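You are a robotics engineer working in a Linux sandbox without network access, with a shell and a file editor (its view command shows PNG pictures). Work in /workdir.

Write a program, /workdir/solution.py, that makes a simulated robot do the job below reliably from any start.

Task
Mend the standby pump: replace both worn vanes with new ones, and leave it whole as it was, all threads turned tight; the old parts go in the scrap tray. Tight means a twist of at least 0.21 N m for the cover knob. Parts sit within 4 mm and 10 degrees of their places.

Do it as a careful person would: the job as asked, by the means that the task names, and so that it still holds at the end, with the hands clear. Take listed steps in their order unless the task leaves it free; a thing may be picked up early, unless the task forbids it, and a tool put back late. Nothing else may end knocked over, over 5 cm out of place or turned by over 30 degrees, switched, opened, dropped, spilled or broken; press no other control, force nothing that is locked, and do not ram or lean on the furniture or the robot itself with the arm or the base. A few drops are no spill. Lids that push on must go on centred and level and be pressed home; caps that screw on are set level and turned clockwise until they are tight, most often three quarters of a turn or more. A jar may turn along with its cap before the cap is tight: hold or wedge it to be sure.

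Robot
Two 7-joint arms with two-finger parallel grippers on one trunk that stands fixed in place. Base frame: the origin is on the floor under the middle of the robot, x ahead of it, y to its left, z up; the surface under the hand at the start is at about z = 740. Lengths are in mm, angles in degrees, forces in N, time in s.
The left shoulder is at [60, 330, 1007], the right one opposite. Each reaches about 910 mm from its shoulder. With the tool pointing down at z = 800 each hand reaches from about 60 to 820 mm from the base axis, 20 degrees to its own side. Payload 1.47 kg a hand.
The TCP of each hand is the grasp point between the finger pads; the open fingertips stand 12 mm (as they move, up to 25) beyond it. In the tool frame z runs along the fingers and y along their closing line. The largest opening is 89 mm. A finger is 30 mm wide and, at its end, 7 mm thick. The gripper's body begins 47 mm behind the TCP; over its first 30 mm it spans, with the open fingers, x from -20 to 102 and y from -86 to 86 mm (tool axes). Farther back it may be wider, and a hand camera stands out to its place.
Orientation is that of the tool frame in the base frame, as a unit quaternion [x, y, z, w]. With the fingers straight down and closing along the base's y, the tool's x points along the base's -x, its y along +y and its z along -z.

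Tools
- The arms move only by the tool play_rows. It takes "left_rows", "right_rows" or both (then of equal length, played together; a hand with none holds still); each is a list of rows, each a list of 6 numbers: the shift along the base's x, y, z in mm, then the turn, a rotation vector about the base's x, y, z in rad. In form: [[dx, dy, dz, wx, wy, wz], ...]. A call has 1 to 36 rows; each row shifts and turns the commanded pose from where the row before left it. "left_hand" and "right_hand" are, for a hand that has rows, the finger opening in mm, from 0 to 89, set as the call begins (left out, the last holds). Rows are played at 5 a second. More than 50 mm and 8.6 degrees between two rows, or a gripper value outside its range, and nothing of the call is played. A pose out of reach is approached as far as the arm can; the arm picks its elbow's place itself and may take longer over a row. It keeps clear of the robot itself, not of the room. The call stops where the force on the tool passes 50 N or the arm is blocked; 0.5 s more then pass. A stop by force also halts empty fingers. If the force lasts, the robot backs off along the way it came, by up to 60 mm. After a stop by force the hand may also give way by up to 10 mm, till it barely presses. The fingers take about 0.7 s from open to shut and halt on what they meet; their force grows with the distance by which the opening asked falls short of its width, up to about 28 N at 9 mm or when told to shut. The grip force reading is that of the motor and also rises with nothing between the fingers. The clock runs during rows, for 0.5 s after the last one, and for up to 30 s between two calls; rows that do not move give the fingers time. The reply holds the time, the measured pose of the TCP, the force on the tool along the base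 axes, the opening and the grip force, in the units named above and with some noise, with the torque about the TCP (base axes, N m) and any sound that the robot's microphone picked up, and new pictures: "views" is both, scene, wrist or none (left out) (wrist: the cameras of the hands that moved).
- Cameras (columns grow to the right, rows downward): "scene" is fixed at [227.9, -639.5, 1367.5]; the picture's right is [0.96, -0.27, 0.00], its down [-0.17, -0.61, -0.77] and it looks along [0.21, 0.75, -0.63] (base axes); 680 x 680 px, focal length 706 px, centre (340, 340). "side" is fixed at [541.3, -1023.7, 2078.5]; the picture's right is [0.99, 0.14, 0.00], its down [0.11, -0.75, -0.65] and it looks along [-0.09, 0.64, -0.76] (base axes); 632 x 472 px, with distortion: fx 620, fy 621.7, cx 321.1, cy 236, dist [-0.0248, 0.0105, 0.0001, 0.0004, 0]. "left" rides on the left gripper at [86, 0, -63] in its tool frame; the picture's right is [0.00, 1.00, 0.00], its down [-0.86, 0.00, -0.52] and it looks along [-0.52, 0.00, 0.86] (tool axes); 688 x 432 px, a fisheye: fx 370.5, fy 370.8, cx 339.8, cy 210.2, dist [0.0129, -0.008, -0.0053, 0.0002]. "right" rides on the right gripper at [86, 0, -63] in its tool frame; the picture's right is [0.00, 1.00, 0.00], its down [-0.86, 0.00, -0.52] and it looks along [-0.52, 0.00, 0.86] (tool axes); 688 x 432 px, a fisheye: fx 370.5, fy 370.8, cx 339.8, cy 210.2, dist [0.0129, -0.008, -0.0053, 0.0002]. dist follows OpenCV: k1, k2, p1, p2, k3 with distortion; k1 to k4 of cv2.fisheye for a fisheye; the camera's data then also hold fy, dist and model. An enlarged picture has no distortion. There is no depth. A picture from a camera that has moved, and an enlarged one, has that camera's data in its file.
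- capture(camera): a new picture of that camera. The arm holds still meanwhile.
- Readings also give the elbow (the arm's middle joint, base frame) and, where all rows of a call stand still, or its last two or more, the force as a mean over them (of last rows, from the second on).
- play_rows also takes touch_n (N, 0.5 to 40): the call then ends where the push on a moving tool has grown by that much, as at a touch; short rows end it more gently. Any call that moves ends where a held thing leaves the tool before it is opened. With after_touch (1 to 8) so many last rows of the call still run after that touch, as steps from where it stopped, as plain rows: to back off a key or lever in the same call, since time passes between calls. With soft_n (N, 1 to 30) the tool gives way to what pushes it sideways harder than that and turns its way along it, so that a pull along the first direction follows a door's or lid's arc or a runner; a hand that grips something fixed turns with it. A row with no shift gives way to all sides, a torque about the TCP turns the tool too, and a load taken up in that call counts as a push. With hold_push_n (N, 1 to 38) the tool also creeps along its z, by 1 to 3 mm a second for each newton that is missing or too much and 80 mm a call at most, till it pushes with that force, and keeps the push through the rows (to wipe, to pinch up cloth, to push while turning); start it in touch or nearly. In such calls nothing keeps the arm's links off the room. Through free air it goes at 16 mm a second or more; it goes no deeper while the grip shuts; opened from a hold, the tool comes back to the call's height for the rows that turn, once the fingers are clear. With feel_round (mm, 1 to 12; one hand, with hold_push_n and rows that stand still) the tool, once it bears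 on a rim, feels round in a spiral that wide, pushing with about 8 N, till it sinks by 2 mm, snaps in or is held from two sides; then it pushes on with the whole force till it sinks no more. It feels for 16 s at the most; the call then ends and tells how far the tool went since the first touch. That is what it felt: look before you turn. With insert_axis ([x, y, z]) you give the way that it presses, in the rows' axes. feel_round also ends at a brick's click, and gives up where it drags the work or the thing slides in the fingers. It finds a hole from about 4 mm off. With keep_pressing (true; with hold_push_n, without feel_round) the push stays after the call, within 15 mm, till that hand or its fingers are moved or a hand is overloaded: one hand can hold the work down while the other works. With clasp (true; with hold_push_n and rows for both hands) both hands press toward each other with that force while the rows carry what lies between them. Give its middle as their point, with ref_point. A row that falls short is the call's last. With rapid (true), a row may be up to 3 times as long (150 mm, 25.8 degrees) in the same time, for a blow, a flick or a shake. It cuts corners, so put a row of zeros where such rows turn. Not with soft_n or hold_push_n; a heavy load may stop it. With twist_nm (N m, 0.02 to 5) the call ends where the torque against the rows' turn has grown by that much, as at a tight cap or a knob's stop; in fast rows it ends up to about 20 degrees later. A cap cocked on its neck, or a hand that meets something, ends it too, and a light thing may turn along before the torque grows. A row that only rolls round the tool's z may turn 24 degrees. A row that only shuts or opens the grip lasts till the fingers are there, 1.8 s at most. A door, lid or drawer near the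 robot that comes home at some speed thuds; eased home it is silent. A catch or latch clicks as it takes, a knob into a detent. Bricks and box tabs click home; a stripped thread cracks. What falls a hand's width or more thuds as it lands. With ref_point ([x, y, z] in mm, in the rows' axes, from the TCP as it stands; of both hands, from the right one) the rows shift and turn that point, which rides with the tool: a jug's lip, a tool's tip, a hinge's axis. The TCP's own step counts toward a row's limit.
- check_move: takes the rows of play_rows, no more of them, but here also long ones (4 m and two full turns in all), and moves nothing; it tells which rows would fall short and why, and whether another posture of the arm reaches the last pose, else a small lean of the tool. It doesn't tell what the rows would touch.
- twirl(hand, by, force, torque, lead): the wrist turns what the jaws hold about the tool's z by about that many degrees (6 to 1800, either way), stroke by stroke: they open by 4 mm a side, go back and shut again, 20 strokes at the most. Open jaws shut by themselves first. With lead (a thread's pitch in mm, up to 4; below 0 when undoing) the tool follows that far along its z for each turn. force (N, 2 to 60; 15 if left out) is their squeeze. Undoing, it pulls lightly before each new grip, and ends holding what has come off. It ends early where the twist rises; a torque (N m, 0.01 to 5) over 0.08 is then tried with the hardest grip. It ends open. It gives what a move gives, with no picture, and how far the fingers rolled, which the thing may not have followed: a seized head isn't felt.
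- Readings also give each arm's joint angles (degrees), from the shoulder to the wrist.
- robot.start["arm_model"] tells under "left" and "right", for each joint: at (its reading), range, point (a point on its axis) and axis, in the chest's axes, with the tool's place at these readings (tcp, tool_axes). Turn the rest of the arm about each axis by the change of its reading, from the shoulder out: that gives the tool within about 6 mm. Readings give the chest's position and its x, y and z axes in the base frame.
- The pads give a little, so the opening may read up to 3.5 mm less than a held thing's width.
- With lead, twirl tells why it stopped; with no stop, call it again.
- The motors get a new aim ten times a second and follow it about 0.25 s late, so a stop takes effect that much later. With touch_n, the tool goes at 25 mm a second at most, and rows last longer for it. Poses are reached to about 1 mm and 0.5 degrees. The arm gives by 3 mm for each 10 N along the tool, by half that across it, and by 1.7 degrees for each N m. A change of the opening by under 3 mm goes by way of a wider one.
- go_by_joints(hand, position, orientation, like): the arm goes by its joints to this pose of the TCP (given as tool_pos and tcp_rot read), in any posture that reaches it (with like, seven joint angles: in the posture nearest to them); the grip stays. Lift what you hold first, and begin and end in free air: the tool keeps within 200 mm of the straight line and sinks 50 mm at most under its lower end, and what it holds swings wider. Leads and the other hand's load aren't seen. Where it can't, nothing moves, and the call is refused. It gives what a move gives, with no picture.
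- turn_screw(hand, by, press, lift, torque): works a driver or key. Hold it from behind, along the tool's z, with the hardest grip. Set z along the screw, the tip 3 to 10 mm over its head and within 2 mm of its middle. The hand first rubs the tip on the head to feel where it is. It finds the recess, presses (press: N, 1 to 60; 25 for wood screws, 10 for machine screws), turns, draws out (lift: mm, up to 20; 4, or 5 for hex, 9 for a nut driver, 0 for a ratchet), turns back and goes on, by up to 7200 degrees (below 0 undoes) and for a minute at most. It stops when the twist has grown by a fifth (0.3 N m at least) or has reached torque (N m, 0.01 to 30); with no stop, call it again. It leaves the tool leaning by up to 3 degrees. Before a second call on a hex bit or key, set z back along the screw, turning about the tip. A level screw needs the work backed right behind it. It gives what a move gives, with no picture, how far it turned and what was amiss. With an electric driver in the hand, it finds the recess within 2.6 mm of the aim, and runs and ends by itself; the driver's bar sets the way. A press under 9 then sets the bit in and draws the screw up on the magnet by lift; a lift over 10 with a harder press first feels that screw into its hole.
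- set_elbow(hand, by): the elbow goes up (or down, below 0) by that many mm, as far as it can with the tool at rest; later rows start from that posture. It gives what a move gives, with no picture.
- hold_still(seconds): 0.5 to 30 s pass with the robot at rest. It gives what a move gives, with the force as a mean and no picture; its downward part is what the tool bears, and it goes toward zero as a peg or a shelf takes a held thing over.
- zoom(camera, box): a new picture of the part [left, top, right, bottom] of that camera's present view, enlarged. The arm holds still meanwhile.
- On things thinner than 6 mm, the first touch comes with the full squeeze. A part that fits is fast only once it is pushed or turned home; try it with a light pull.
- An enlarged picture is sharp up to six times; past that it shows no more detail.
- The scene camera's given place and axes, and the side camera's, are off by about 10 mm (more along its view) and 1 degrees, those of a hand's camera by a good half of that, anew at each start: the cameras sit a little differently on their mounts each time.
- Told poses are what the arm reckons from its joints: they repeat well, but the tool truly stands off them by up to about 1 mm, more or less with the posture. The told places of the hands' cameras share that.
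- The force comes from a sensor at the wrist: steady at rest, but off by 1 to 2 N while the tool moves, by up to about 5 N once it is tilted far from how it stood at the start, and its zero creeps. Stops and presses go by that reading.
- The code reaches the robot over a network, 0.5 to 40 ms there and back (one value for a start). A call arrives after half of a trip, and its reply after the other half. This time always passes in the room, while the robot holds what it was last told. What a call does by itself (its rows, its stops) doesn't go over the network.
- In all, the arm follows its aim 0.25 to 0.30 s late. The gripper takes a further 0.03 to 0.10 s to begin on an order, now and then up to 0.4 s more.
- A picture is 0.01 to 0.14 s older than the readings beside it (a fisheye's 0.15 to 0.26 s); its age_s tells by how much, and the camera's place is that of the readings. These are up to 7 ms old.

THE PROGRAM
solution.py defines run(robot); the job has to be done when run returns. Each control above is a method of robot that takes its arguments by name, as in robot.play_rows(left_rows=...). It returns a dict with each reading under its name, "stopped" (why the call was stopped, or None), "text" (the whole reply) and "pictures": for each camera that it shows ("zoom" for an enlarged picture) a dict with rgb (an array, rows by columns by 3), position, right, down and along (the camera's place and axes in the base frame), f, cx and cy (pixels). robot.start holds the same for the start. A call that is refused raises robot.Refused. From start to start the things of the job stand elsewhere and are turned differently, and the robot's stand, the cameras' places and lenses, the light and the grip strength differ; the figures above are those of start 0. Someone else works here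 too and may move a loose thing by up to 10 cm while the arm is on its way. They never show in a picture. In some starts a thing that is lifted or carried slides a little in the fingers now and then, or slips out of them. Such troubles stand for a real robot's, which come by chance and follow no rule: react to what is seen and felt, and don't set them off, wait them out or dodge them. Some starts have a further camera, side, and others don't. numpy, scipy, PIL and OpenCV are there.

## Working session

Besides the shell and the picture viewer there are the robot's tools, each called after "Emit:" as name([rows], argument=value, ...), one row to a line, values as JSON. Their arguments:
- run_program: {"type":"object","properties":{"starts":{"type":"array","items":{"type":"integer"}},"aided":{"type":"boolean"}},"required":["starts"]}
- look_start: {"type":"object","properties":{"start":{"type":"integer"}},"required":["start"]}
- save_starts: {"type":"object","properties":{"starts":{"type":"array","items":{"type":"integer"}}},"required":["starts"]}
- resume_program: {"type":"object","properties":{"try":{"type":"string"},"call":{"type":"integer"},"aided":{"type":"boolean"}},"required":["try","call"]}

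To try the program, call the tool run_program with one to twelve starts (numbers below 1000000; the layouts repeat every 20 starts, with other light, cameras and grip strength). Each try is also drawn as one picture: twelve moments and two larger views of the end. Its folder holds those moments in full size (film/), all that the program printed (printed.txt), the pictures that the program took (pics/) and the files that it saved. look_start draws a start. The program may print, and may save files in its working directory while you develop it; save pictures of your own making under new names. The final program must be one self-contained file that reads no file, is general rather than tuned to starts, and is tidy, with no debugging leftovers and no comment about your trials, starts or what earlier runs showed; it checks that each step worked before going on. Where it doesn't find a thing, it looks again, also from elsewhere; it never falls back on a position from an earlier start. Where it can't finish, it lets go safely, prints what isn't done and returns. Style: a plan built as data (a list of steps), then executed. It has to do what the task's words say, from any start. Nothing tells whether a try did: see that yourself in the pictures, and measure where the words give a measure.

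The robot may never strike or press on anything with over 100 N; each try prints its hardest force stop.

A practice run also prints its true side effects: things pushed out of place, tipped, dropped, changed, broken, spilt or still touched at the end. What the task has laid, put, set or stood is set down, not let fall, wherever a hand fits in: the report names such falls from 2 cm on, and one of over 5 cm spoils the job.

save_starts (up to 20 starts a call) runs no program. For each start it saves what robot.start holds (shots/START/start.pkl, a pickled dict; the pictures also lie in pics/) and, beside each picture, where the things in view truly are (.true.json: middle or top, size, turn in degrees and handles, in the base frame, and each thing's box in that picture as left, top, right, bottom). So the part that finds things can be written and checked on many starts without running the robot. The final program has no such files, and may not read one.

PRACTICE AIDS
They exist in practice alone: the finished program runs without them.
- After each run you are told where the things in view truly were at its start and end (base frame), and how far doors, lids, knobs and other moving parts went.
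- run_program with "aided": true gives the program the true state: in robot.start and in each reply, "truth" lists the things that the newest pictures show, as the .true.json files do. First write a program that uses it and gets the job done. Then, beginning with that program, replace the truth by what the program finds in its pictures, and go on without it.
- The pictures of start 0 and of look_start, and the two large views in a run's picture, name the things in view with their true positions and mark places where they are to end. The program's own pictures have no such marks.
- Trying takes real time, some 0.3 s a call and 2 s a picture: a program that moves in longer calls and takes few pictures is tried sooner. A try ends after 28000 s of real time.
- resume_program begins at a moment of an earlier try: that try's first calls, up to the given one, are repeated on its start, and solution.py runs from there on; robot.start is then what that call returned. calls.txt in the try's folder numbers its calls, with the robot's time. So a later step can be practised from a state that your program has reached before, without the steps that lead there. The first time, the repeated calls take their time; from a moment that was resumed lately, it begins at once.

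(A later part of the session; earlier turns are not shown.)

View /workdir/v/m_scene.png

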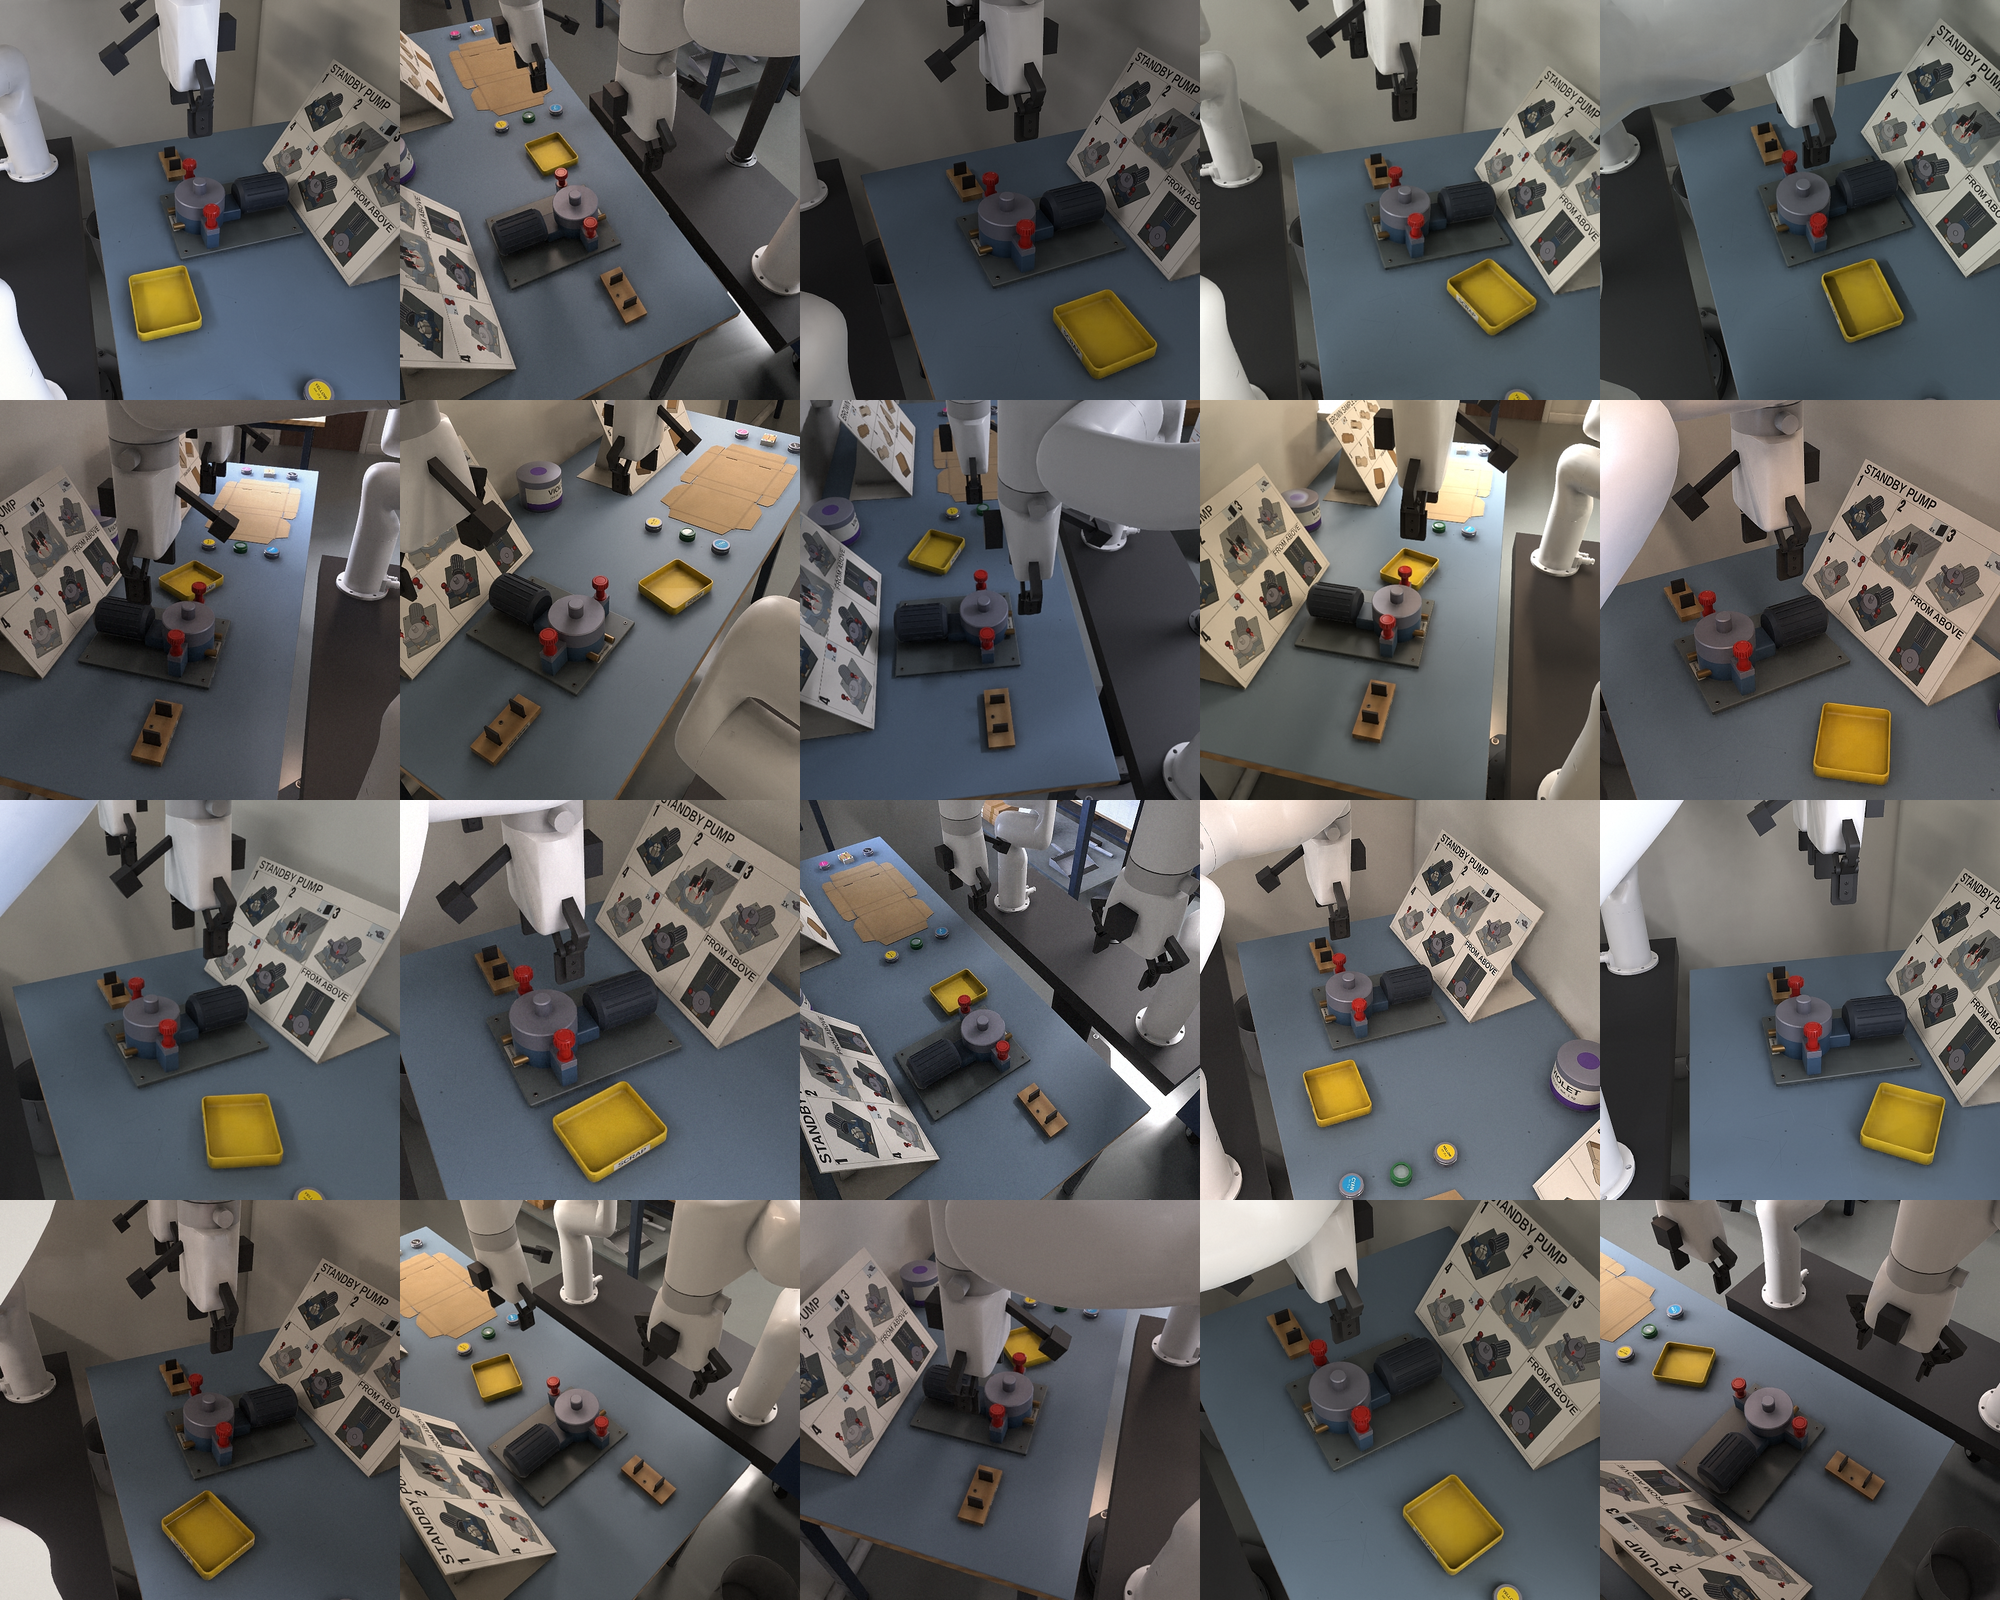

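View /workdir/v/m_left.png

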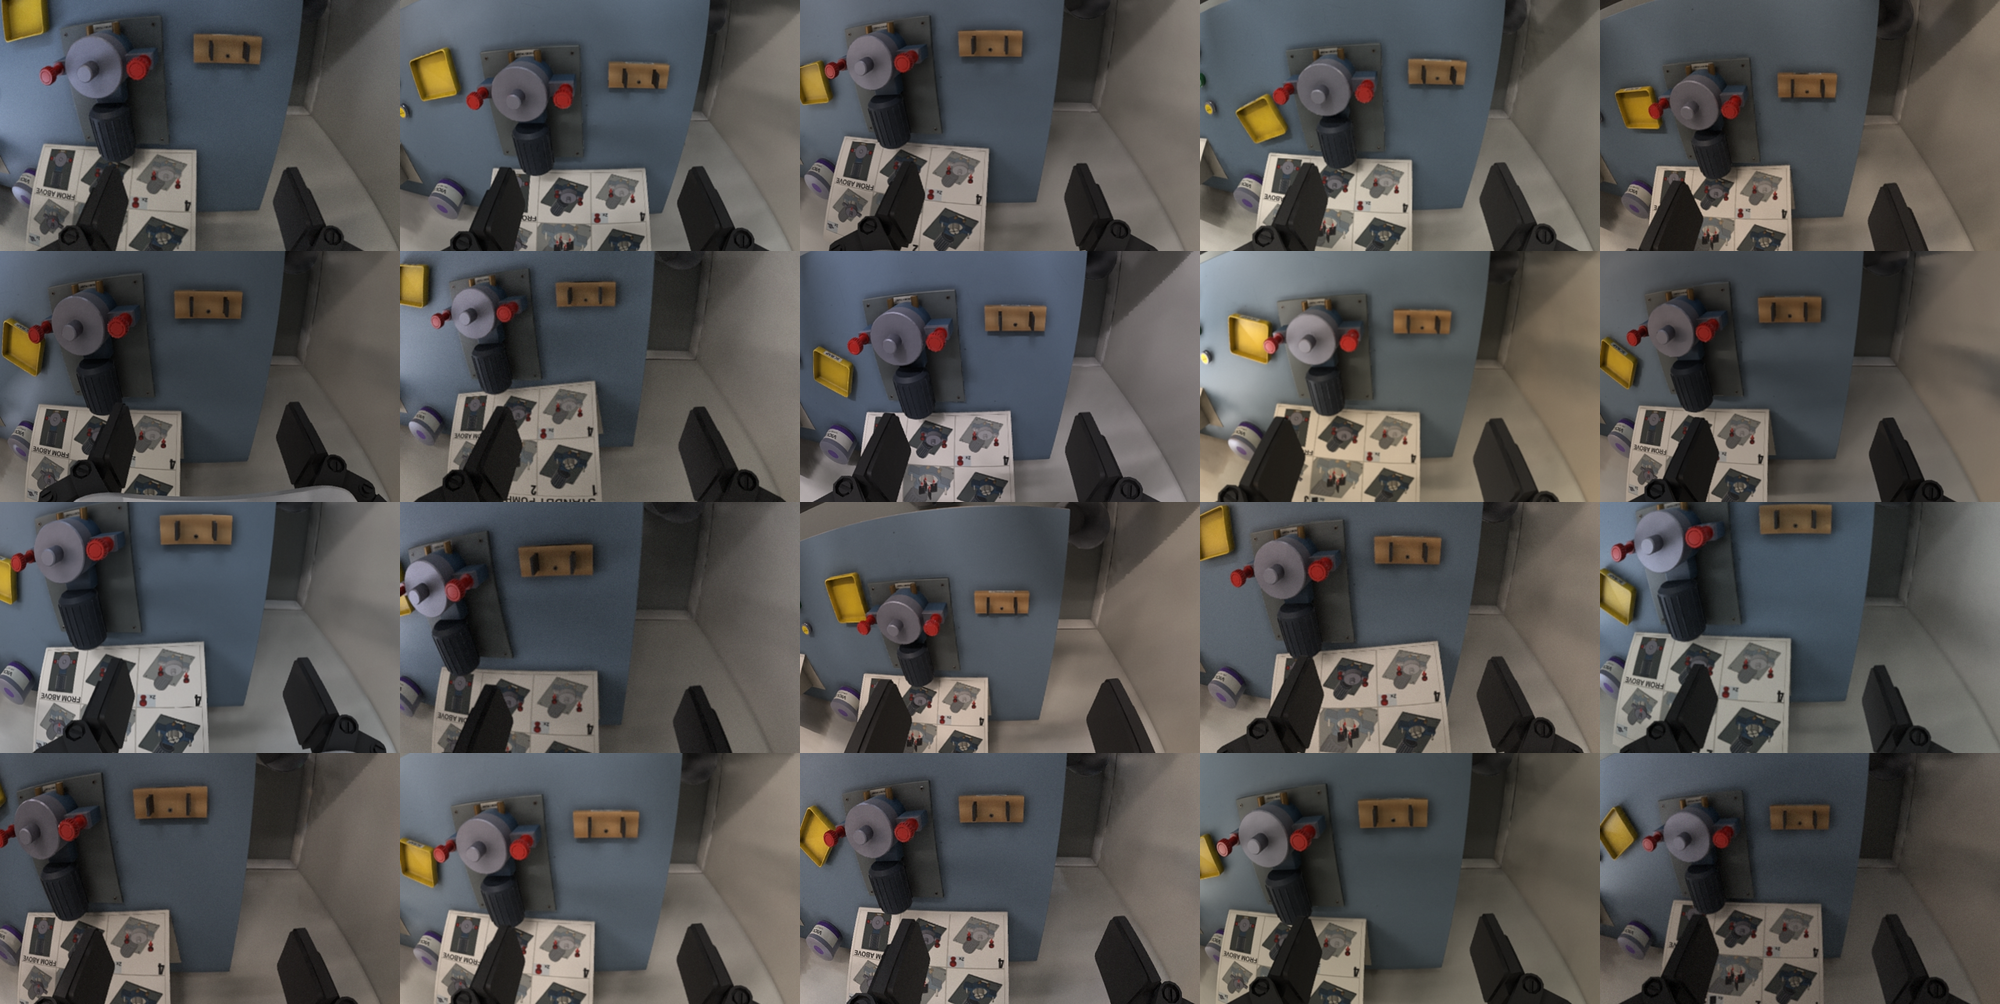

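```bash
cd /workdir; cat > cams.py <<'E'
import pickle,numpy as np
from scipy.spatial.transform import Rotation as R
np.set_printoptions(precision=3,suppress=True,linewidth=200)
for s in range(20):
    d=pickle.load(open(f'shots/{s}/start.pkl','rb'))
    for h in ('left','right'):
        p=d['pictures'][h]; Rt=R.from_quat(d[h+'_tcp_rot']).as_matrix()
        print(s,h,p['rgb'].shape,Rt.T@(np.array(p['position'])-d[h+'_tool_pos']),Rt.T@p['along'],Rt.T@p['right'],p['f'],p.get('fy'),p['cx'],p['cy'],p.get('dist'),p.get('model'))
    p=d['pictures']['scene']; print('   scene',p['rgb'].shape,p['position'],p['f'],p.get('model'))
print(p.keys())
E
python3 cams.py
cat > solution.py <<'E'
import numpy as np
from scipy.spatial.transform import Rotation as R

def run(robot):
    st = robot.start
    def go(hand, pos, rot=None, **kw):
        nonlocal st
        p0 = np.array(st[hand + '_tool_pos']); r0 = R.from_quat(st[hand + '_tcp_rot'])
        d = np.array(pos) - p0
        w = (rot * r0.inv()).as_rotvec() if rot is not None else np.zeros(3)
        n = int(max(1, np.ceil(np.linalg.norm(d) / 30), np.ceil(np.linalg.norm(w) / 0.12)))
        rows = [list(d / n) + list(w / n)] * n
        st = robot.play_rows(**{hand + '_rows': rows}, **kw)
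        print(st['text'])
        return st
    down = R.from_quat([0, 1, 0, 0])
    go('right', [380, -300, 1100], down)
    go('left', [450, -35, 1060], R.from_euler('y', -20, degrees=True) * down, views='wrist')
    robot.zoom(camera='left', box=[150, 60, 540, 380])
    robot.zoom(camera='scene', box=[450, 100, 680, 330])
    robot.zoom(camera='scene', box=[450, 230, 680, 460])
    robot.zoom(camera='scene', box=[260, 230, 460, 430])
    go('left', [470, 10, 920], down, views='wrist')
    robot.zoom(camera='left', box=[150, 0, 540, 260])
    go('left', [460, 230, 860], down, views='wrist')
    robot.zoom(camera='left', box=[150, 0, 540, 260])
E
```

```text
0 left (432, 688, 3) [ 85.8    -0.028 -61.7  ] [-0.517  0.001  0.856] [ 0.001  1.    -0.001] 370.5 370.8 339.8 210.2 [ 0.013 -0.008 -0.005  0.   ] fisheye
0 right (432, 688, 3) [ 86.001  -0.328 -62.4  ] [-0.516  0.001  0.856] [ 0.001  1.    -0.   ] 370.5 370.8 339.8 210.2 [ 0.013 -0.008 -0.005  0.   ] fisheye
   scene (680, 680, 3) [ 227.9 -639.5 1367.5] 705.6 None
1 left (432, 688, 3) [ 85.4     0.195 -62.   ] [-0.518 -0.001  0.856] [-0.001  1.     0.001] 370.5 370.8 339.8 210.2 [ 0.013 -0.008 -0.005  0.   ] fisheye
1 right (432, 688, 3) [ 86.051  -0.176 -62.345] [-0.517 -0.001  0.856] [-0.001  1.     0.   ] 370.5 370.8 339.8 210.2 [ 0.013 -0.008 -0.005  0.   ] fisheye
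   scene (680, 680, 3) [ 613.4  531.4 1509.2] 646.2 None
2 left (432, 688, 3) [ 82.303  -0.571 -55.4  ] [-0.518 -0.002  0.855] [-0.002  1.     0.001] 370.5 370.8 339.8 210.2 [ 0.013 -0.008 -0.005  0.   ] fisheye
2 right (432, 688, 3) [ 86.3  -0.5 -62.3] [-0.518 -0.001  0.856] [-0.     1.     0.001] 370.5 370.8 339.8 210.2 [ 0.013 -0.008 -0.005  0.   ] fisheye
   scene (680, 680, 3) [ 139.2 -680.6 1364.3] 853.6 None
3 left (432, 688, 3) [ 86.176   0.676 -61.974] [-0.516  0.     0.856] [-0.     1.    -0.001] 370.5 370.8 339.8 210.2 [ 0.013 -0.008 -0.005  0.   ] fisheye
3 right (432, 688, 3) [ 86.1    -0.028 -62.3  ] [-0.518  0.001  0.856] [-0.001  1.    -0.001] 370.5 370.8 339.8 210.2 [ 0.013 -0.008 -0.005  0.   ] fisheye
   scene (680, 680, 3) [ 235.9 -674.9 1409.5] 763.3 None
4 left (432, 688, 3) [ 86.6   0.1 -61.9] [-0.518 -0.002  0.856] [-0.001  1.     0.002] 370.5 370.8 339.8 210.2 [ 0.013 -0.008 -0.005  0.   ] fisheye
4 right (432, 688, 3) [ 86.2   0.1 -62.2] [-0.517 -0.001  0.856] [-0.001  1.     0.001] 370.5 370.8 339.8 210.2 [ 0.013 -0.008 -0.005  0.   ] fisheye
   scene (680, 680, 3) [ 245.1 -496.9 1536.5] 746.4 None
5 left (432, 688, 3) [ 85.2  -0.2 -61.4] [-0.518  0.001  0.856] [ 0.002  1.    -0.   ] 370.5 370.8 339.8 210.2 [ 0.013 -0.008 -0.005  0.   ] fisheye
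5 right (432, 688, 3) [ 85.    0.1 -61.3] [-0.517 -0.     0.856] [0.001 1.    0.001] 370.5 370.8 339.8 210.2 [ 0.013 -0.008 -0.005  0.   ] fisheye
   scene (680, 680, 3) [ 232.   662.4 1361.2] 747.1 None
6 left (432, 688, 3) [ 85.7  -0.8 -62. ] [-0.516  0.     0.857] [-0.001  1.    -0.001] 370.5 370.8 339.8 210.2 [ 0.013 -0.008 -0.005  0.   ] fisheye
6 right (432, 688, 3) [ 85.9   0.  -62.2] [-0.515 -0.001  0.857] [-0.001  1.     0.001] 370.5 370.8 339.8 210.2 [ 0.013 -0.008 -0.005  0.   ] fisheye
   scene (680, 680, 3) [ 111.9  589.1 1447.9] 792.4 None
7 left (432, 688, 3) [ 85.8   0.4 -62. ] [-0.518  0.001  0.856] [ 0.001  1.    -0.001] 370.5 370.8 339.8 210.2 [ 0.013 -0.008 -0.005  0.   ] fisheye
7 right (432, 688, 3) [ 86.175   0.1   -62.372] [-0.517  0.     0.856] [ 0.  1. -0.] 370.5 370.8 339.8 210.2 [ 0.013 -0.008 -0.005  0.   ] fisheye
   scene (680, 680, 3) [ 434.5  523.1 1528.2] 715.9 None
8 left (432, 688, 3) [ 85.8     0.119 -61.9  ] [-0.517 -0.001  0.856] [-0.002  1.    -0.   ] 370.5 370.8 339.8 210.2 [ 0.013 -0.008 -0.005  0.   ] fisheye
8 right (432, 688, 3) [ 86.1  -0.2 -62.4] [-0.517 -0.001  0.856] [-0.001  1.     0.001] 370.5 370.8 339.8 210.2 [ 0.013 -0.008 -0.005  0.   ] fisheye
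   scene (680, 680, 3) [ 263.5  654.  1401.3] 701.1 None
9 left (432, 688, 3) [ 86.024  -0.528 -61.428] [-0.517  0.002  0.856] [ 0.001  1.    -0.001] 370.5 370.8 339.8 210.2 [ 0.013 -0.008 -0.005  0.   ] fisheye
9 right (432, 688, 3) [ 86.2  -0.1 -62.1] [-0.517  0.001  0.856] [ 0.002  1.    -0.   ] 370.5 370.8 339.8 210.2 [ 0.013 -0.008 -0.005  0.   ] fisheye
   scene (680, 680, 3) [ 178.1 -698.4 1411.5] 917.9 None
10 left (432, 688, 3) [ 86.153   0.2   -62.045] [-0.517  0.001  0.856] [ 0.     1.    -0.001] 370.5 370.8 339.8 210.2 [ 0.013 -0.008 -0.005  0.   ] fisheye
10 right (432, 688, 3) [ 86.076   0.172 -62.172] [-0.516 -0.     0.856] [0. 1. 0.] 370.5 370.8 339.8 210.2 [ 0.013 -0.008 -0.005  0.   ] fisheye
   scene (680, 680, 3) [ 177.1 -714.8 1336.1] 837.2 None
11 left (432, 688, 3) [ 86.523  -0.6   -61.427] [-0.517  0.002  0.856] [ 0.001  1.    -0.002] 370.5 370.8 339.8 210.2 [ 0.013 -0.008 -0.005  0.   ] fisheye
11 right (432, 688, 3) [ 86.525  -0.1   -62.227] [-0.517  0.002  0.856] [-0.     1.    -0.003] 370.5 370.8 339.8 210.2 [ 0.013 -0.008 -0.005  0.   ] fisheye
   scene (680, 680, 3) [ 217.2 -478.6 1429.8] 934.1 None
12 left (432, 688, 3) [ 86.824  -0.324 -61.926] [-0.518  0.001  0.856] [-0.     1.    -0.001] 370.5 370.8 339.8 210.2 [ 0.013 -0.008 -0.005  0.   ] fisheye
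12 right (432, 688, 3) [ 86.2   0.  -62.4] [-0.517  0.001  0.856] [-0.001  1.    -0.002] 370.5 370.8 339.8 210.2 [ 0.013 -0.008 -0.005  0.   ] fisheye
   scene (680, 680, 3) [ 724.8  560.4 1542.9] 630.0 None
13 left (432, 688, 3) [ 86.902  -0.276 -61.699] [-0.518 -0.001  0.855] [-0.     1.     0.001] 370.5 370.8 339.8 210.2 [ 0.013 -0.008 -0.005  0.   ] fisheye
13 right (432, 688, 3) [ 86.2  -0.3 -62.3] [-0.517 -0.001  0.856] [0.    1.    0.001] 370.5 370.8 339.8 210.2 [ 0.013 -0.008 -0.005  0.   ] fisheye
   scene (680, 680, 3) [ 196.3 -897.9 1649.5] 934.1 None
14 left (432, 688, 3) [ 85.976  -0.2   -61.872] [-0.516  0.001  0.856] [ 0.001  1.    -0.001] 370.5 370.8 339.8 210.2 [ 0.013 -0.008 -0.005  0.   ] fisheye
14 right (432, 688, 3) [ 86.1     0.072 -62.2  ] [-0.517  0.     0.856] [-0.001  1.    -0.001] 370.5 370.8 339.8 210.2 [ 0.013 -0.008 -0.005  0.   ] fisheye
   scene (680, 680, 3) [ 274.7 -847.8 1344.2] 841.7 None
15 left (432, 688, 3) [ 85.3  -0.3 -61.9] [-0.518 -0.     0.855] [-0.  1.  0.] 370.5 370.8 339.8 210.2 [ 0.013 -0.008 -0.005  0.   ] fisheye
15 right (432, 688, 3) [ 86.001  -0.328 -62.3  ] [-0.518  0.     0.856] [-0.001  1.    -0.001] 370.5 370.8 339.8 210.2 [ 0.013 -0.008 -0.005  0.   ] fisheye
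   scene (680, 680, 3) [ 193.8 -609.7 1416.2] 718.0 None
16 left (432, 688, 3) [ 85.975  -0.375 -62.373] [-0.516 -0.002  0.857] [0.001 1.    0.003] 370.5 370.8 339.8 210.2 [ 0.013 -0.008 -0.005  0.   ] fisheye
16 right (432, 688, 3) [ 86.    0.1 -62.6] [-0.516 -0.002  0.857] [0.001 1.    0.003] 370.5 370.8 339.8 210.2 [ 0.013 -0.008 -0.005  0.   ] fisheye
   scene (680, 680, 3) [ 739.8  477.6 1547.4] 644.9 None
17 left (432, 688, 3) [ 86.299   0.573 -61.8  ] [-0.519  0.     0.855] [-0.001  1.    -0.001] 370.5 370.8 339.8 210.2 [ 0.013 -0.008 -0.005  0.   ] fisheye
17 right (432, 688, 3) [ 86.275   0.173 -62.273] [-0.518 -0.001  0.855] [-0.002  1.    -0.   ] 370.5 370.8 339.8 210.2 [ 0.013 -0.008 -0.005  0.   ] fisheye
   scene (680, 680, 3) [ 255.   591.4 1465.9] 709.5 None
18 left (432, 688, 3) [ 85.977   0.3   -61.472] [-0.517  0.002  0.856] [ 0.001  1.    -0.001] 370.5 370.8 339.8 210.2 [ 0.013 -0.008 -0.005  0.   ] fisheye
18 right (432, 688, 3) [ 85.9   0.  -62.2] [-0.517  0.001  0.856] [ 0.002  1.    -0.001] 370.5 370.8 339.8 210.2 [ 0.013 -0.008 -0.005  0.   ] fisheye
   scene (680, 680, 3) [ 229.8 -533.4 1590.6] 934.1 None
19 left (432, 688, 3) [ 86.399   0.473 -61.8  ] [-0.518  0.001  0.855] [ 0.     1.    -0.001] 370.5 370.8 339.8 210.2 [ 0.013 -0.008 -0.005  0.   ] fisheye
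19 right (432, 688, 3) [ 86.1     0.324 -62.199] [-0.519 -0.     0.855] [0. 1. 0.] 370.5 370.8 339.8 210.2 [ 0.013 -0.008 -0.005  0.   ] fisheye
   scene (680, 680, 3) [ 755.1  248.  1583.2] 713.7 None
dict_keys(['position', 'right', 'down', 'along', 'f', 'cx', 'cy', 'age_s', 'rgb'])
```

Emit:
run_program(starts=[0], aided=true)

```text
start 0: the program ran to its end; ended at 8 s after 10 calls; force stops 0; side effects: none; picture: runs/002_start0/film.png
truly, at the start (base frame, mm): pump cover middle [420.0, 10.0, 821.0], turned -90.0 degrees; carbon vane middle [410.0, 260.0, 762.0], turned 0.0 degrees; carbon vane middle [410.0, 200.0, 762.0], turned 0.0 degrees; cover knob middle [420.0, 92.0, 824.0], turned -90.0 degrees; cover knob middle [420.0, -72.0, 824.0], turned -90.0 degrees; scrap tray top [296.0, -188.0, 744.0], turned -91.0 degrees; scrap tray middle [296.0, -188.0, 752.0], turned -91.0 degrees; leaflet middle [734.0, -35.0, 873.0], turned -90.0 degrees; loupe middle [390.0, -425.0, 749.0], turned -90.0 degrees; tin middle [300.0, -420.0, 749.0], turned -115.0 degrees
truly, at the end (base frame, mm): pump cover middle [420.0, 10.0, 821.0], turned -90.0 degrees; carbon vane middle [410.0, 260.0, 762.0], turned 0.0 degrees; carbon vane middle [410.0, 200.0, 762.0], turned 0.0 degrees; cover knob middle [420.0, 92.0, 824.0], turned -90.0 degrees; cover knob middle [420.0, -72.0, 824.0], turned -90.0 degrees; scrap tray top [296.0, -188.0, 744.0], turned -91.0 degrees; loupe middle [390.0, -425.0, 749.0], turned -90.0 degrees; leaflet middle [734.0, -35.0, 873.0], turned -90.0 degrees; tin middle [300.0, -420.0, 749.0], turned -115.0 degrees; scrap tray middle [296.0, -188.0, 752.0], turned -91.0 degrees; tin middle [480.0, -415.0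, 749.0], turned -81.0 degrees
.1, -37.0, -30.4, 122.2, -17.6, 90.7, -155.4]
right_elbow: [-9.9, -453.8, 1267.9]
right joints allow a turn about the tool's z of: [360.0, -80.0]
chest position: [0.1, -0.0, 1006.9]
chest axes: [[1.0, 0.0, 0.0], [0.0, 1.0, 0.0], [0.0, 0.0, 1.0]]
time: 4.1
left_tool_pos: [450.1, -36.1, 1060.3]
left_tcp_rot: [0.0, 0.985, -0.001, 0.174]
left_ft_force: [0.8, -0.2, -0.2]
left_torque: [0.02, 0.11, 0.0]
left_opening: 88.8
left_grip_force: 0.0
left_joint angles: [46.6, -0.1, 2.2, 106.6, -17.1, 61.0, -124.4]
left_elbow: [93.9, 291.1, 1299.9]
right_tool_pos: [379.7, -300.7, 1100.1]
right_tcp_rot: [0.0, 1.0, 0.0, 0.0]
right_ft_force: [0.0, -0.1, -0.1]
right_torque: [0.03, 0.0, 0.01]
right_opening: 88.8
right_grip_force: 0.1
right_joint angles: [50.0, -36.9, -30.3, 122.2, -17.6, 90.8, -155.3]
right_elbow: [-9.1, -454.1, 1268.9]
left joints allow a turn about the tool's z of: [50.0, -300.0]
chest position: [0.1, -0.0, 1006.9]
chest axes: [[1.0, -0.0001, 0.0], [0.0001, 1.0, 0.0], [0.0, 0.0, 1.0]]
time: 5.8
left_tool_pos: [470.2, 10.9, 919.8]
left_tcp_rot: [0.001, 1.0, 0.0, 0.0]
left_ft_force: [0.4, 0.3, 0.0]
left_torque: [-0.06, 0.05, 0.01]
left_opening: 88.8
left_grip_force: 0.0
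left_joint angles: [38.5, 12.0, -0.7, 110.0, 0.2, 58.0, -142.3]
left_elbow: [148.0, 260.0, 1283.1]
right_tool_pos: [379.7, -300.5, 1100.1]
right_tcp_rot: [-0.001, 1.0, 0.0, 0.0]
right_ft_force: [-0.2, -0.3, -0.3]
right_torque: [0.05, -0.03, -0.01]
right_opening: 88.8
right_grip_force: 0.0
right_joint angles: [50.0, -36.9, -30.3, 122.2, -17.6, 90.7, -155.3]
right_elbow: [-9.1, -454.1, 1268.9]
left joints allow a turn about the tool's z of: [30.0, -350.0]
chest position: [0.1, -0.0, 1006.9]
chest axes: [[1.0, 0.0, 0.0], [0.0, 1.0, 0.0], [0.0, 0.0, 1.0]]
time: 8.0
left_tool_pos: [459.4, 230.0, 859.6]
left_tcp_rot: [0.001, 1.0, -0.001, 0.0]
left_ft_force: [0.9, -0.3, -0.3]
left_torque: [0.05, 0.14, 0.0]
left_opening: 88.8
left_grip_force: 0.0
left_joint angles: [24.4, -1.7, -10.4, 138.2, -0.3, 43.5, -165.8]
left_elbow: [103.0, 321.1, 1300.9]
right_tool_pos: [379.7, -300.6, 1100.0]
right_tcp_rot: [-0.001, 1.0, 0.0, 0.0]
right_ft_force: [0.0, -0.1, -0.3]
right_torque: [0.02, -0.01, -0.01]
right_opening: 88.8
right_grip_force: 0.0
right_joint angles: [50.1, -36.9, -30.3, 122.2, -17.6, 90.7, -155.3]
right_elbow: [-9.1, -454.1, 1268.9]
left joints allow a turn about the tool's z of: [10.0, -340.0]
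chest position: [0.0, -0.0, 1006.9]
chest axes: [[1.0, 0.0, 0.0001], [0.0, 1.0, 0.0], [-0.0001, 0.0, 1.0]]
```

```bash
cd /workdir; ls runs/002_start0 runs/002_start0/pics; cat runs/002_start0/calls.txt; python3 -c "
from PIL import Image
import glob
for f in sorted(glob.glob('runs/002_start0/pics/*.png')): print(f, Image.open(f).size)"; cat runs/002_start0/pics/*zoom*.json | head -c 1500
```

```text
runs/002_start0:
calls.txt
film
film.png
pics
printed.txt
solution.py

runs/002_start0/pics:
000_left.json
000_left.png
000_right.json
000_right.png
000_scene.json
000_scene.png
000_side.json
000_side.png
002_left.json
002_left.png
003_zoom.json
003_zoom.png
004_zoom.json
004_zoom.png
005_zoom.json
005_zoom.png
006_zoom.json
006_zoom.png
007_left.json
007_left.png
009_zoom.json
009_zoom.png
010_left.json
010_left.png
011_zoom.json
011_zoom.png
1 1.8 s play_rows
2 4.1 s play_rows
3 4.1 s zoom
4 4.1 s zoom
5 4.1 s zoom
6 4.1 s zoom
7 5.8 s play_rows
8 5.8 s zoom
9 8.0 s play_rows
10 8.0 s zoom
runs/002_start0/pics/000_left.png (688, 432)
runs/002_start0/pics/000_right.png (688, 432)
runs/002_start0/pics/000_scene.png (680, 680)
runs/002_start0/pics/000_side.png (632, 472)
runs/002_start0/pics/002_left.png (688, 432)
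runs/002_start0/pics/003_zoom.png (688, 688)
runs/002_start0/pics/004_zoom.png (680, 680)
runs/002_start0/pics/005_zoom.png (680, 680)
runs/002_start0/pics/006_zoom.png (680, 680)
runs/002_start0/pics/007_left.png (688, 432)
runs/002_start0/pics/009_zoom.png (688, 688)
runs/002_start0/pics/010_left.png (688, 432)
runs/002_start0/pics/011_zoom.png (688, 688)
{"position": [347.9, -36.3, 1088.9], "right": [-0.0017, 1.0, -0.0014], "down": [0.6261, 0.0022, 0.7798], "along": [0.7798, 0.0004, -0.6261], "f": 546.7, "cx": 332.5, "cy": 323.9, "age_s": 0.19}{"position": [227.9, -639.5, 1367.5], "right": [0.9627, -0.2704, 0.0], "down": [-0.171, -0.6088, -0.7746], "along": [0.2095, 0.7458, -0.6324], "f": 2086.1, "cx": -325.2, "cy": 709.6, "age_s": 0.05}{"position": [227.9, -639.5, 1367.5], "right": [0.9627, -0.2704, 0.0], "down": [-0.171, -0.6088, -0.7746], "along": [0.2095, 0.7458, -0.6324], "f": 2086.1, "cx": -325.2, "cy": 325.2, "age_s": 0.027}{"position": [227.9, -639.5, 1367.5], "right": [0.9627, -0.2704, 0.0], "down": [-0.171, -0.6088, -0.7746], "along": [0.2095, 0.7458, -0.6324], "f": 2399.1, "cx": 272.0, "cy": 374.0, "age_s": 0.047}{"position": [384.6, 10.8, 981.7], "right": [-0.0009, 1.0, 0.0009], "down": [0.8568, 0.0003, 0.5156], "along": [0.5156, 0.0013, -0.8568], "f": 520.6, "cx": 332.5, "cy": 491.3, "age_s": 0.191}{"position": [373.5, 230.0, 921.5], "right": [-0.0005, 1.0, -0.0005], "down": [0.8564, 0.0006, 0.5163], "along": [0.5163, -0.0002, -0.8564], "f": 520.6, "cx": 332.5, "cy": 491.3, "age_s": 0.194}
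```

View /workdir/runs/002_start0/pics/003_zoom.png

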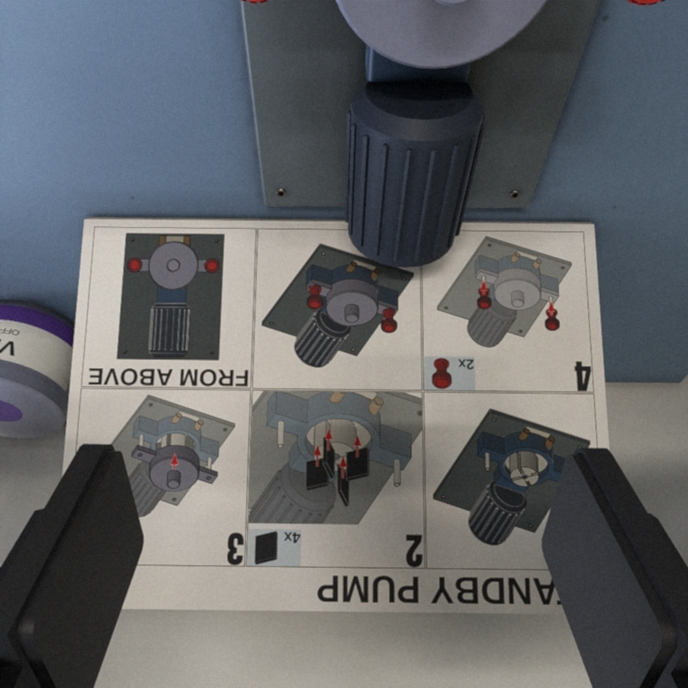

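View /workdir/runs/002_start0/pics/004_zoom.png

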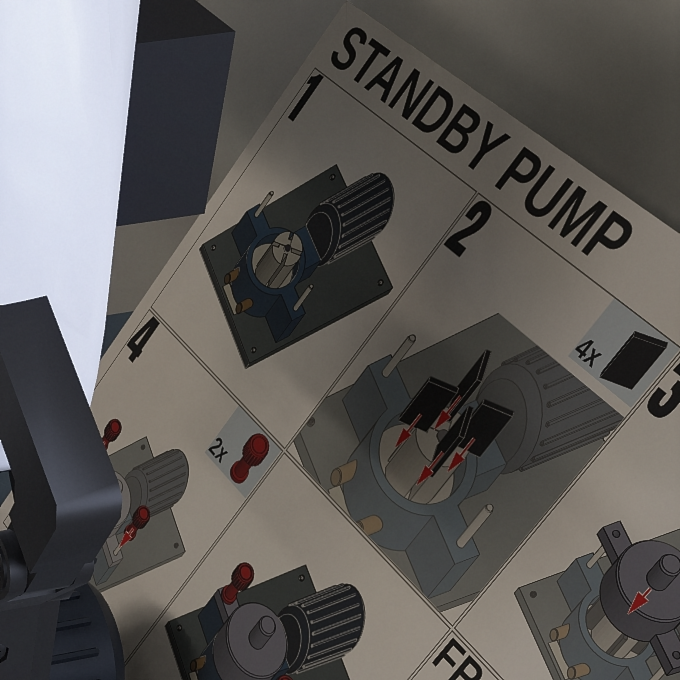

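View /workdir/runs/002_start0/pics/006_zoom.png

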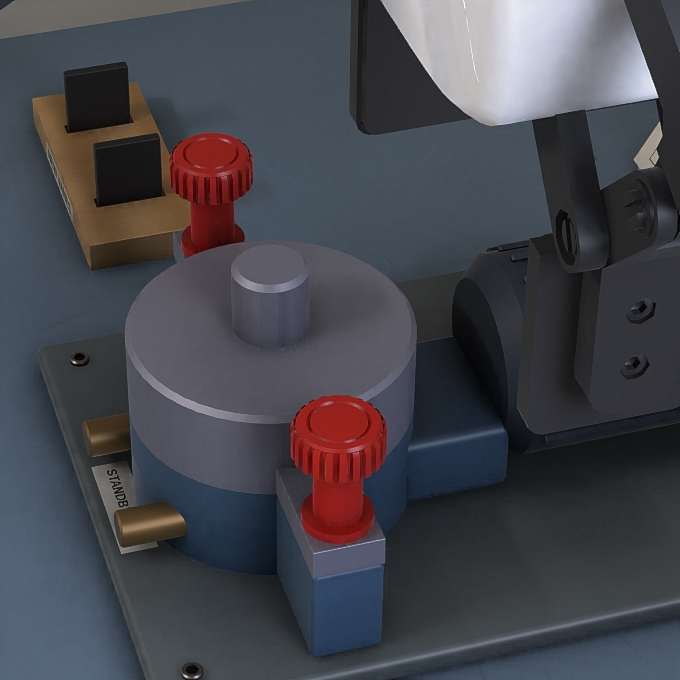

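View /workdir/runs/002_start0/pics/007_left.png

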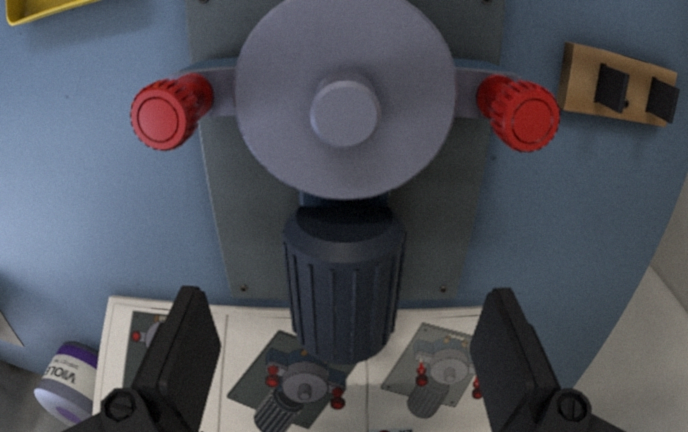

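View /workdir/runs/002_start0/pics/011_zoom.png

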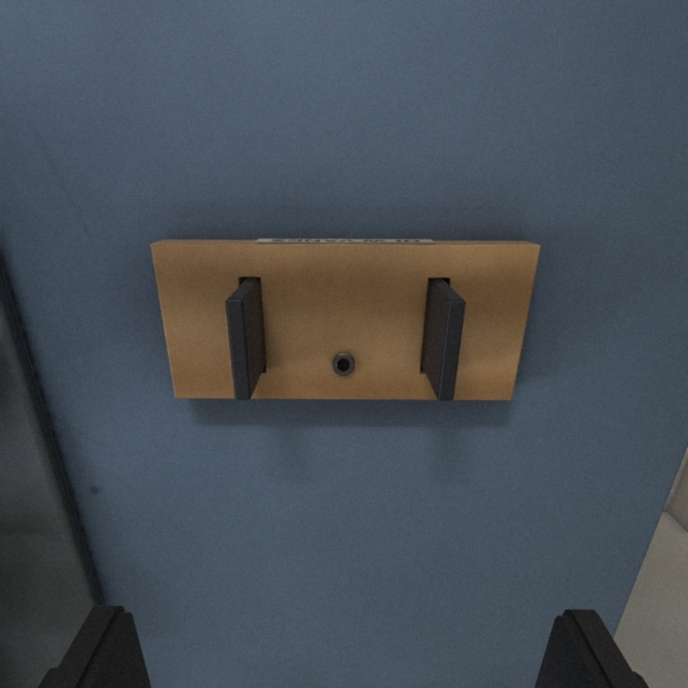

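```bash
cd /workdir; cat > dev_lib.py <<'E'
import numpy as np
from scipy.spatial.transform import Rotation as R
np.set_printoptions(precision=2, suppress=True, linewidth=200)
DOWN = R.from_quat([0, 1, 0, 0])
def yaw(a, tilt=0): return R.from_euler('z', a, degrees=True) * R.from_euler('y', tilt, degrees=True) * DOWN
class D:
    def __init__(s, robot):
        s.r = robot; s.st = robot.start; s.cmd = {}
    def brief(s, h, tag=''):
        st = s.st
        r = R.from_quat(st[h + '_tcp_rot']) * DOWN.inv()
        print(tag, 't', st['time'], h, st[h + '_tool_pos'], r.as_euler('xyz', degrees=True), 'F', st[h + '_ft_force'], 'T', st[h + '_torque'], 'op', st[h + '_opening'], 'g', st[h + '_grip_force'], 'j7', st[h + '_joint angles'][6], 'STOP' if st['stopped'] else '', st['stopped'] or '')
        known = ('time', 'left_', 'right_', 'chest', 'left joints', 'right joints')
        for l in st['text'].split('\n'):
            if not l.startswith(known): print('     >>', l)
    def pos(s, h): return np.array(s.st[h + '_tool_pos'])
    def rot(s, h): return R.from_quat(s.st[h + '_tcp_rot'])
    def go(s, h, pos, rot=None, op=None, step=30, tag='go', still=0, **kw):
        d = np.array(pos, float) - s.pos(h)
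        w = (rot * s.rot(h).inv()).as_rotvec() if rot is not None else np.zeros(3)
        n = int(max(1, np.ceil(np.linalg.norm(d) / step), np.ceil(np.linalg.norm(w) / 0.14)))
        rows = [list(d / n) + list(w / n)] * n + [[0] * 6] * still
        if op is not None: kw[h + '_hand'] = op
        s.st = s.r.play_rows(**{h + '_rows': rows}, **kw)
        s.brief(h, tag)
        return s.st
    def rel(s, h, d, n=1, w=(0, 0, 0), op=None, tag='rel', still=0, **kw):
        rows = [list(np.array(d) / n) + list(np.array(w) / n)] * n + [[0] * 6] * still
        if op is not None: kw[h + '_hand'] = op
        s.st = s.r.play_rows(**{h + '_rows': rows}, **kw)
        s.brief(h, tag)
        return s.st
    def grip(s, h, op, n=4, **kw): return s.rel(h, [0, 0, 0], n, op=op, tag='grip', **kw)
    def call(s, name, h, **kw):
        s.st = getattr(s.r, name)(hand=h, **kw) if name != 'hold_still' else s.r.hold_still(**kw)
        s.brief(h, name)
        return s.st
    def truth(s, cam='scene', names=('vane', 'knob', 'cover', 'tray', 'rotor')):
        r = s.r.capture(camera=cam)
        for t in r.get('truth', []):
            if any(n in t['name'] for n in names): print('   T', {k: v for k, v in t.items() if k != 'box'})
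        return r
E
cat > mk.sh <<'E'
#!/bin/bash
cat dev_lib.py - > solution.py
E
chmod +x mk.sh
./mk.sh <<'E'
def run(robot):
    d = D(robot); h = 'left'
    d.go('right', [380, -300, 1100], DOWN)
    d.go(h, [320, 180, 800], DOWN)
    for op in (89, 60, 40, 30, 20, 10, 0):
        d.grip(h, op)
        d.rel(h, [0, 0, -60], 30, touch_n=3, tag='touch')
        d.call('hold_still', h, seconds=0.5)
        d.go(h, [320, 180, 775], DOWN)
    d.go(h, [320, 180, 920], DOWN, op=46)
    d.go(h, [420, 92, 920], yaw(90))
    d.go(h, [420, 92, 852], yaw(90), step=10, touch_n=5, views='both')
    d.grip(h, 0, views='both')
    d.grip(h, 42)
    d.call('twirl', h, by=-720, lead=-2)
    d.truth()
    robot.zoom(camera='scene', box=[260, 230, 400, 370])
E
```

```text
(no output)
```

Emit:
run_program(starts=[0], aided=true)

```text
start 0: the program ran to its end; ended at 108 s after 38 calls; force stops 0; side effects: none; picture: runs/003_start0/film.png
truly, at the start (base frame, mm): pump cover middle [420.0, 10.0, 821.0], turned -90.0 degrees; carbon vane middle [410.0, 260.0, 762.0], turned 0.0 degrees; carbon vane middle [410.0, 200.0, 762.0], turned 0.0 degrees; cover knob middle [420.0, 92.0, 824.0], turned -90.0 degrees; cover knob middle [420.0, -72.0, 824.0], turned -90.0 degrees; scrap tray top [296.0, -188.0, 744.0], turned -91.0 degrees; scrap tray middle [296.0, -188.0, 752.0], turned -91.0 degrees; leaflet middle [734.0, -35.0, 873.0], turned -90.0 degrees; loupe middle [390.0, -425.0, 749.0], turned -90.0 degrees; tin middle [300.0, -420.0, 749.0], turned -115.0 degrees
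truly, at the end (base frame, mm): pump cover middle [420.0, 10.0, 821.0], turned -90.0 degrees; carbon vane middle [410.0, 260.0, 762.0], turned 0.0 degrees; carbon vane middle [410.0, 200.0, 762.0], turned 0.0 degrees; cover knob middle [420.0, 92.0, 826.0], turned -89.0 degrees; cover knob middle [420.0, -72.0, 824.0], turned -90.0 degrees; scrap tray top [296.0, -188.0, 744.0], turned -91.0 degrees; scrap tray middle [296.0, -188.0, 752.0], turned -91.0 degrees; leaflet middle [734.0, -35.0, 873.0], turned -90.0 degrees; loupe middle [390.0, -425.0, 749.0], turned -90.0 degrees; tin middle [300.0, -420.0, 749.0], turned -115.0 degrees; tin middle [480.0, -415.0, 749.0], turned -81.0 degrees
.4] [-0.12 -0.23  0.34] F [0.6, 0.2, -0.2] T [-0.04, 0.08, 0.01] op 0.0 g 22.5 j7 -147.9 STOP stopped in row 7 (left hand): the force on the tool changed by as much as was asked; the commanded pose now lies on the row's line, as far along as the tool got
     >> stopped in row 7 (left hand): the force on the tool changed by as much as was asked; the commanded pose now lies on the row's line, as far along as the tool got
hold_still t 43.6 left [320.5, 179.9, 764.4] [-0.12 -0.23  0.34] F [0.8, 0.2, 0.4] T [-0.05, 0.11, 0.01] op 0.0 g 22.7 j7 -147.8  
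go t 44.4 left [319.0, 180.5, 775.2] [-0.    0.23 -0.23] F [0.4, -0.2, -0.4] T [0.02, 0.06, 0.0] op 0.0 g 22.3 j7 -147.9  
go t 45.9 left [320.8, 179.7, 920.0] [ 0.   -0.34 -0.23] F [0.7, -0.1, 0.0] T [0.01, 0.11, 0.0] op 46.1 g 0.0 j7 -145.3  
go t 48.8 left [420.6, 92.0, 919.4] [ 0.49  0.32 90.08] F [0.5, -0.2, 0.2] T [0.01, 0.08, -0.01] op 46.1 g 0.1 j7 -57.3  
go t 52.0 left [419.4, 91.6, 852.5] [-0.08  0.08 90.32] F [0.2, -0.1, -0.1] T [0.0, 0.02, 0.01] op 46.1 g 0.0 j7 -56.0  
grip t 53.5 left [419.9, 91.7, 852.4] [-0.24 -0.4  90.16] F [3.6, -0.9, 0.2] T [-0.01, 0.17, -0.03] op 31.2 g 27.5 j7 -55.4  
grip t 55.0 left [419.0, 92.0, 852.4] [-0.24 -0.4  90.16] F [1.1, 0.1, 0.1] T [-0.02, 0.16, 0.01] op 41.9 g 0.1 j7 -55.4  
twirl t 108.2 left [420.4, 91.4, 855.7] [ -0.89   0.41 -89.6 ] F [0.5, 0.0, 0.3] T [-0.02, 0.09, 0.0] op 46.1 g 0.2 j7 124.1  
     >> fingers rolled: -720.0
     >> strokes: 5
   T {'name': 'pump cover', 'centre': [420.0, 10.0, 821.0], 'size': [192.0, 106.0, 62.0], 'yaw': -90.0, 'tilt': 0, 'foot_top_z': [790.0, 852.0]}
   T {'name': 'carbon vane', 'centre': [410.0, 260.0, 762.0], 'size': [29.0, 5.0, 44.0], 'yaw': 0.0, 'tilt': 0, 'foot_top_z': [740.0, 784.0]}
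   T {'name': 'carbon vane', 'centre': [410.0, 200.0, 762.0], 'size': [29.0, 5.0, 44.0], 'yaw': 0.0, 'tilt': 0, 'foot_top_z': [740.0, 784.0]}
   T {'name': 'cover knob', 'centre': [420.0, 92.0, 826.0], 'size': [32.0, 31.0, 44.0], 'yaw': -89.0, 'tilt': 0, 'foot_top_z': [804.0, 848.0], 'handles': [[420.0, 92.0, 842.0]]}
   T {'name': 'cover knob', 'centre': [420.0, -72.0, 824.0], 'size': [32.0, 31.0, 44.0], 'yaw': -90.0, 'tilt': 0, 'foot_top_z': [802.0, 846.0], 'handles': [[420.0, -72.0, 840.0]]}
   T {'name': 'scrap tray', 'top': [296.0, -188.0, 744.0], 'size': [120.0, 100.0], 'yaw': -91.0}
   T {'name': 'scrap tray', 'centre': [296.0, -188.0, 752.0], 'size': [130.0, 110.0, 25.0], 'yaw': -91.0, 'tilt': 0, 'foot_top_z': [740.0, 765.0]}
```

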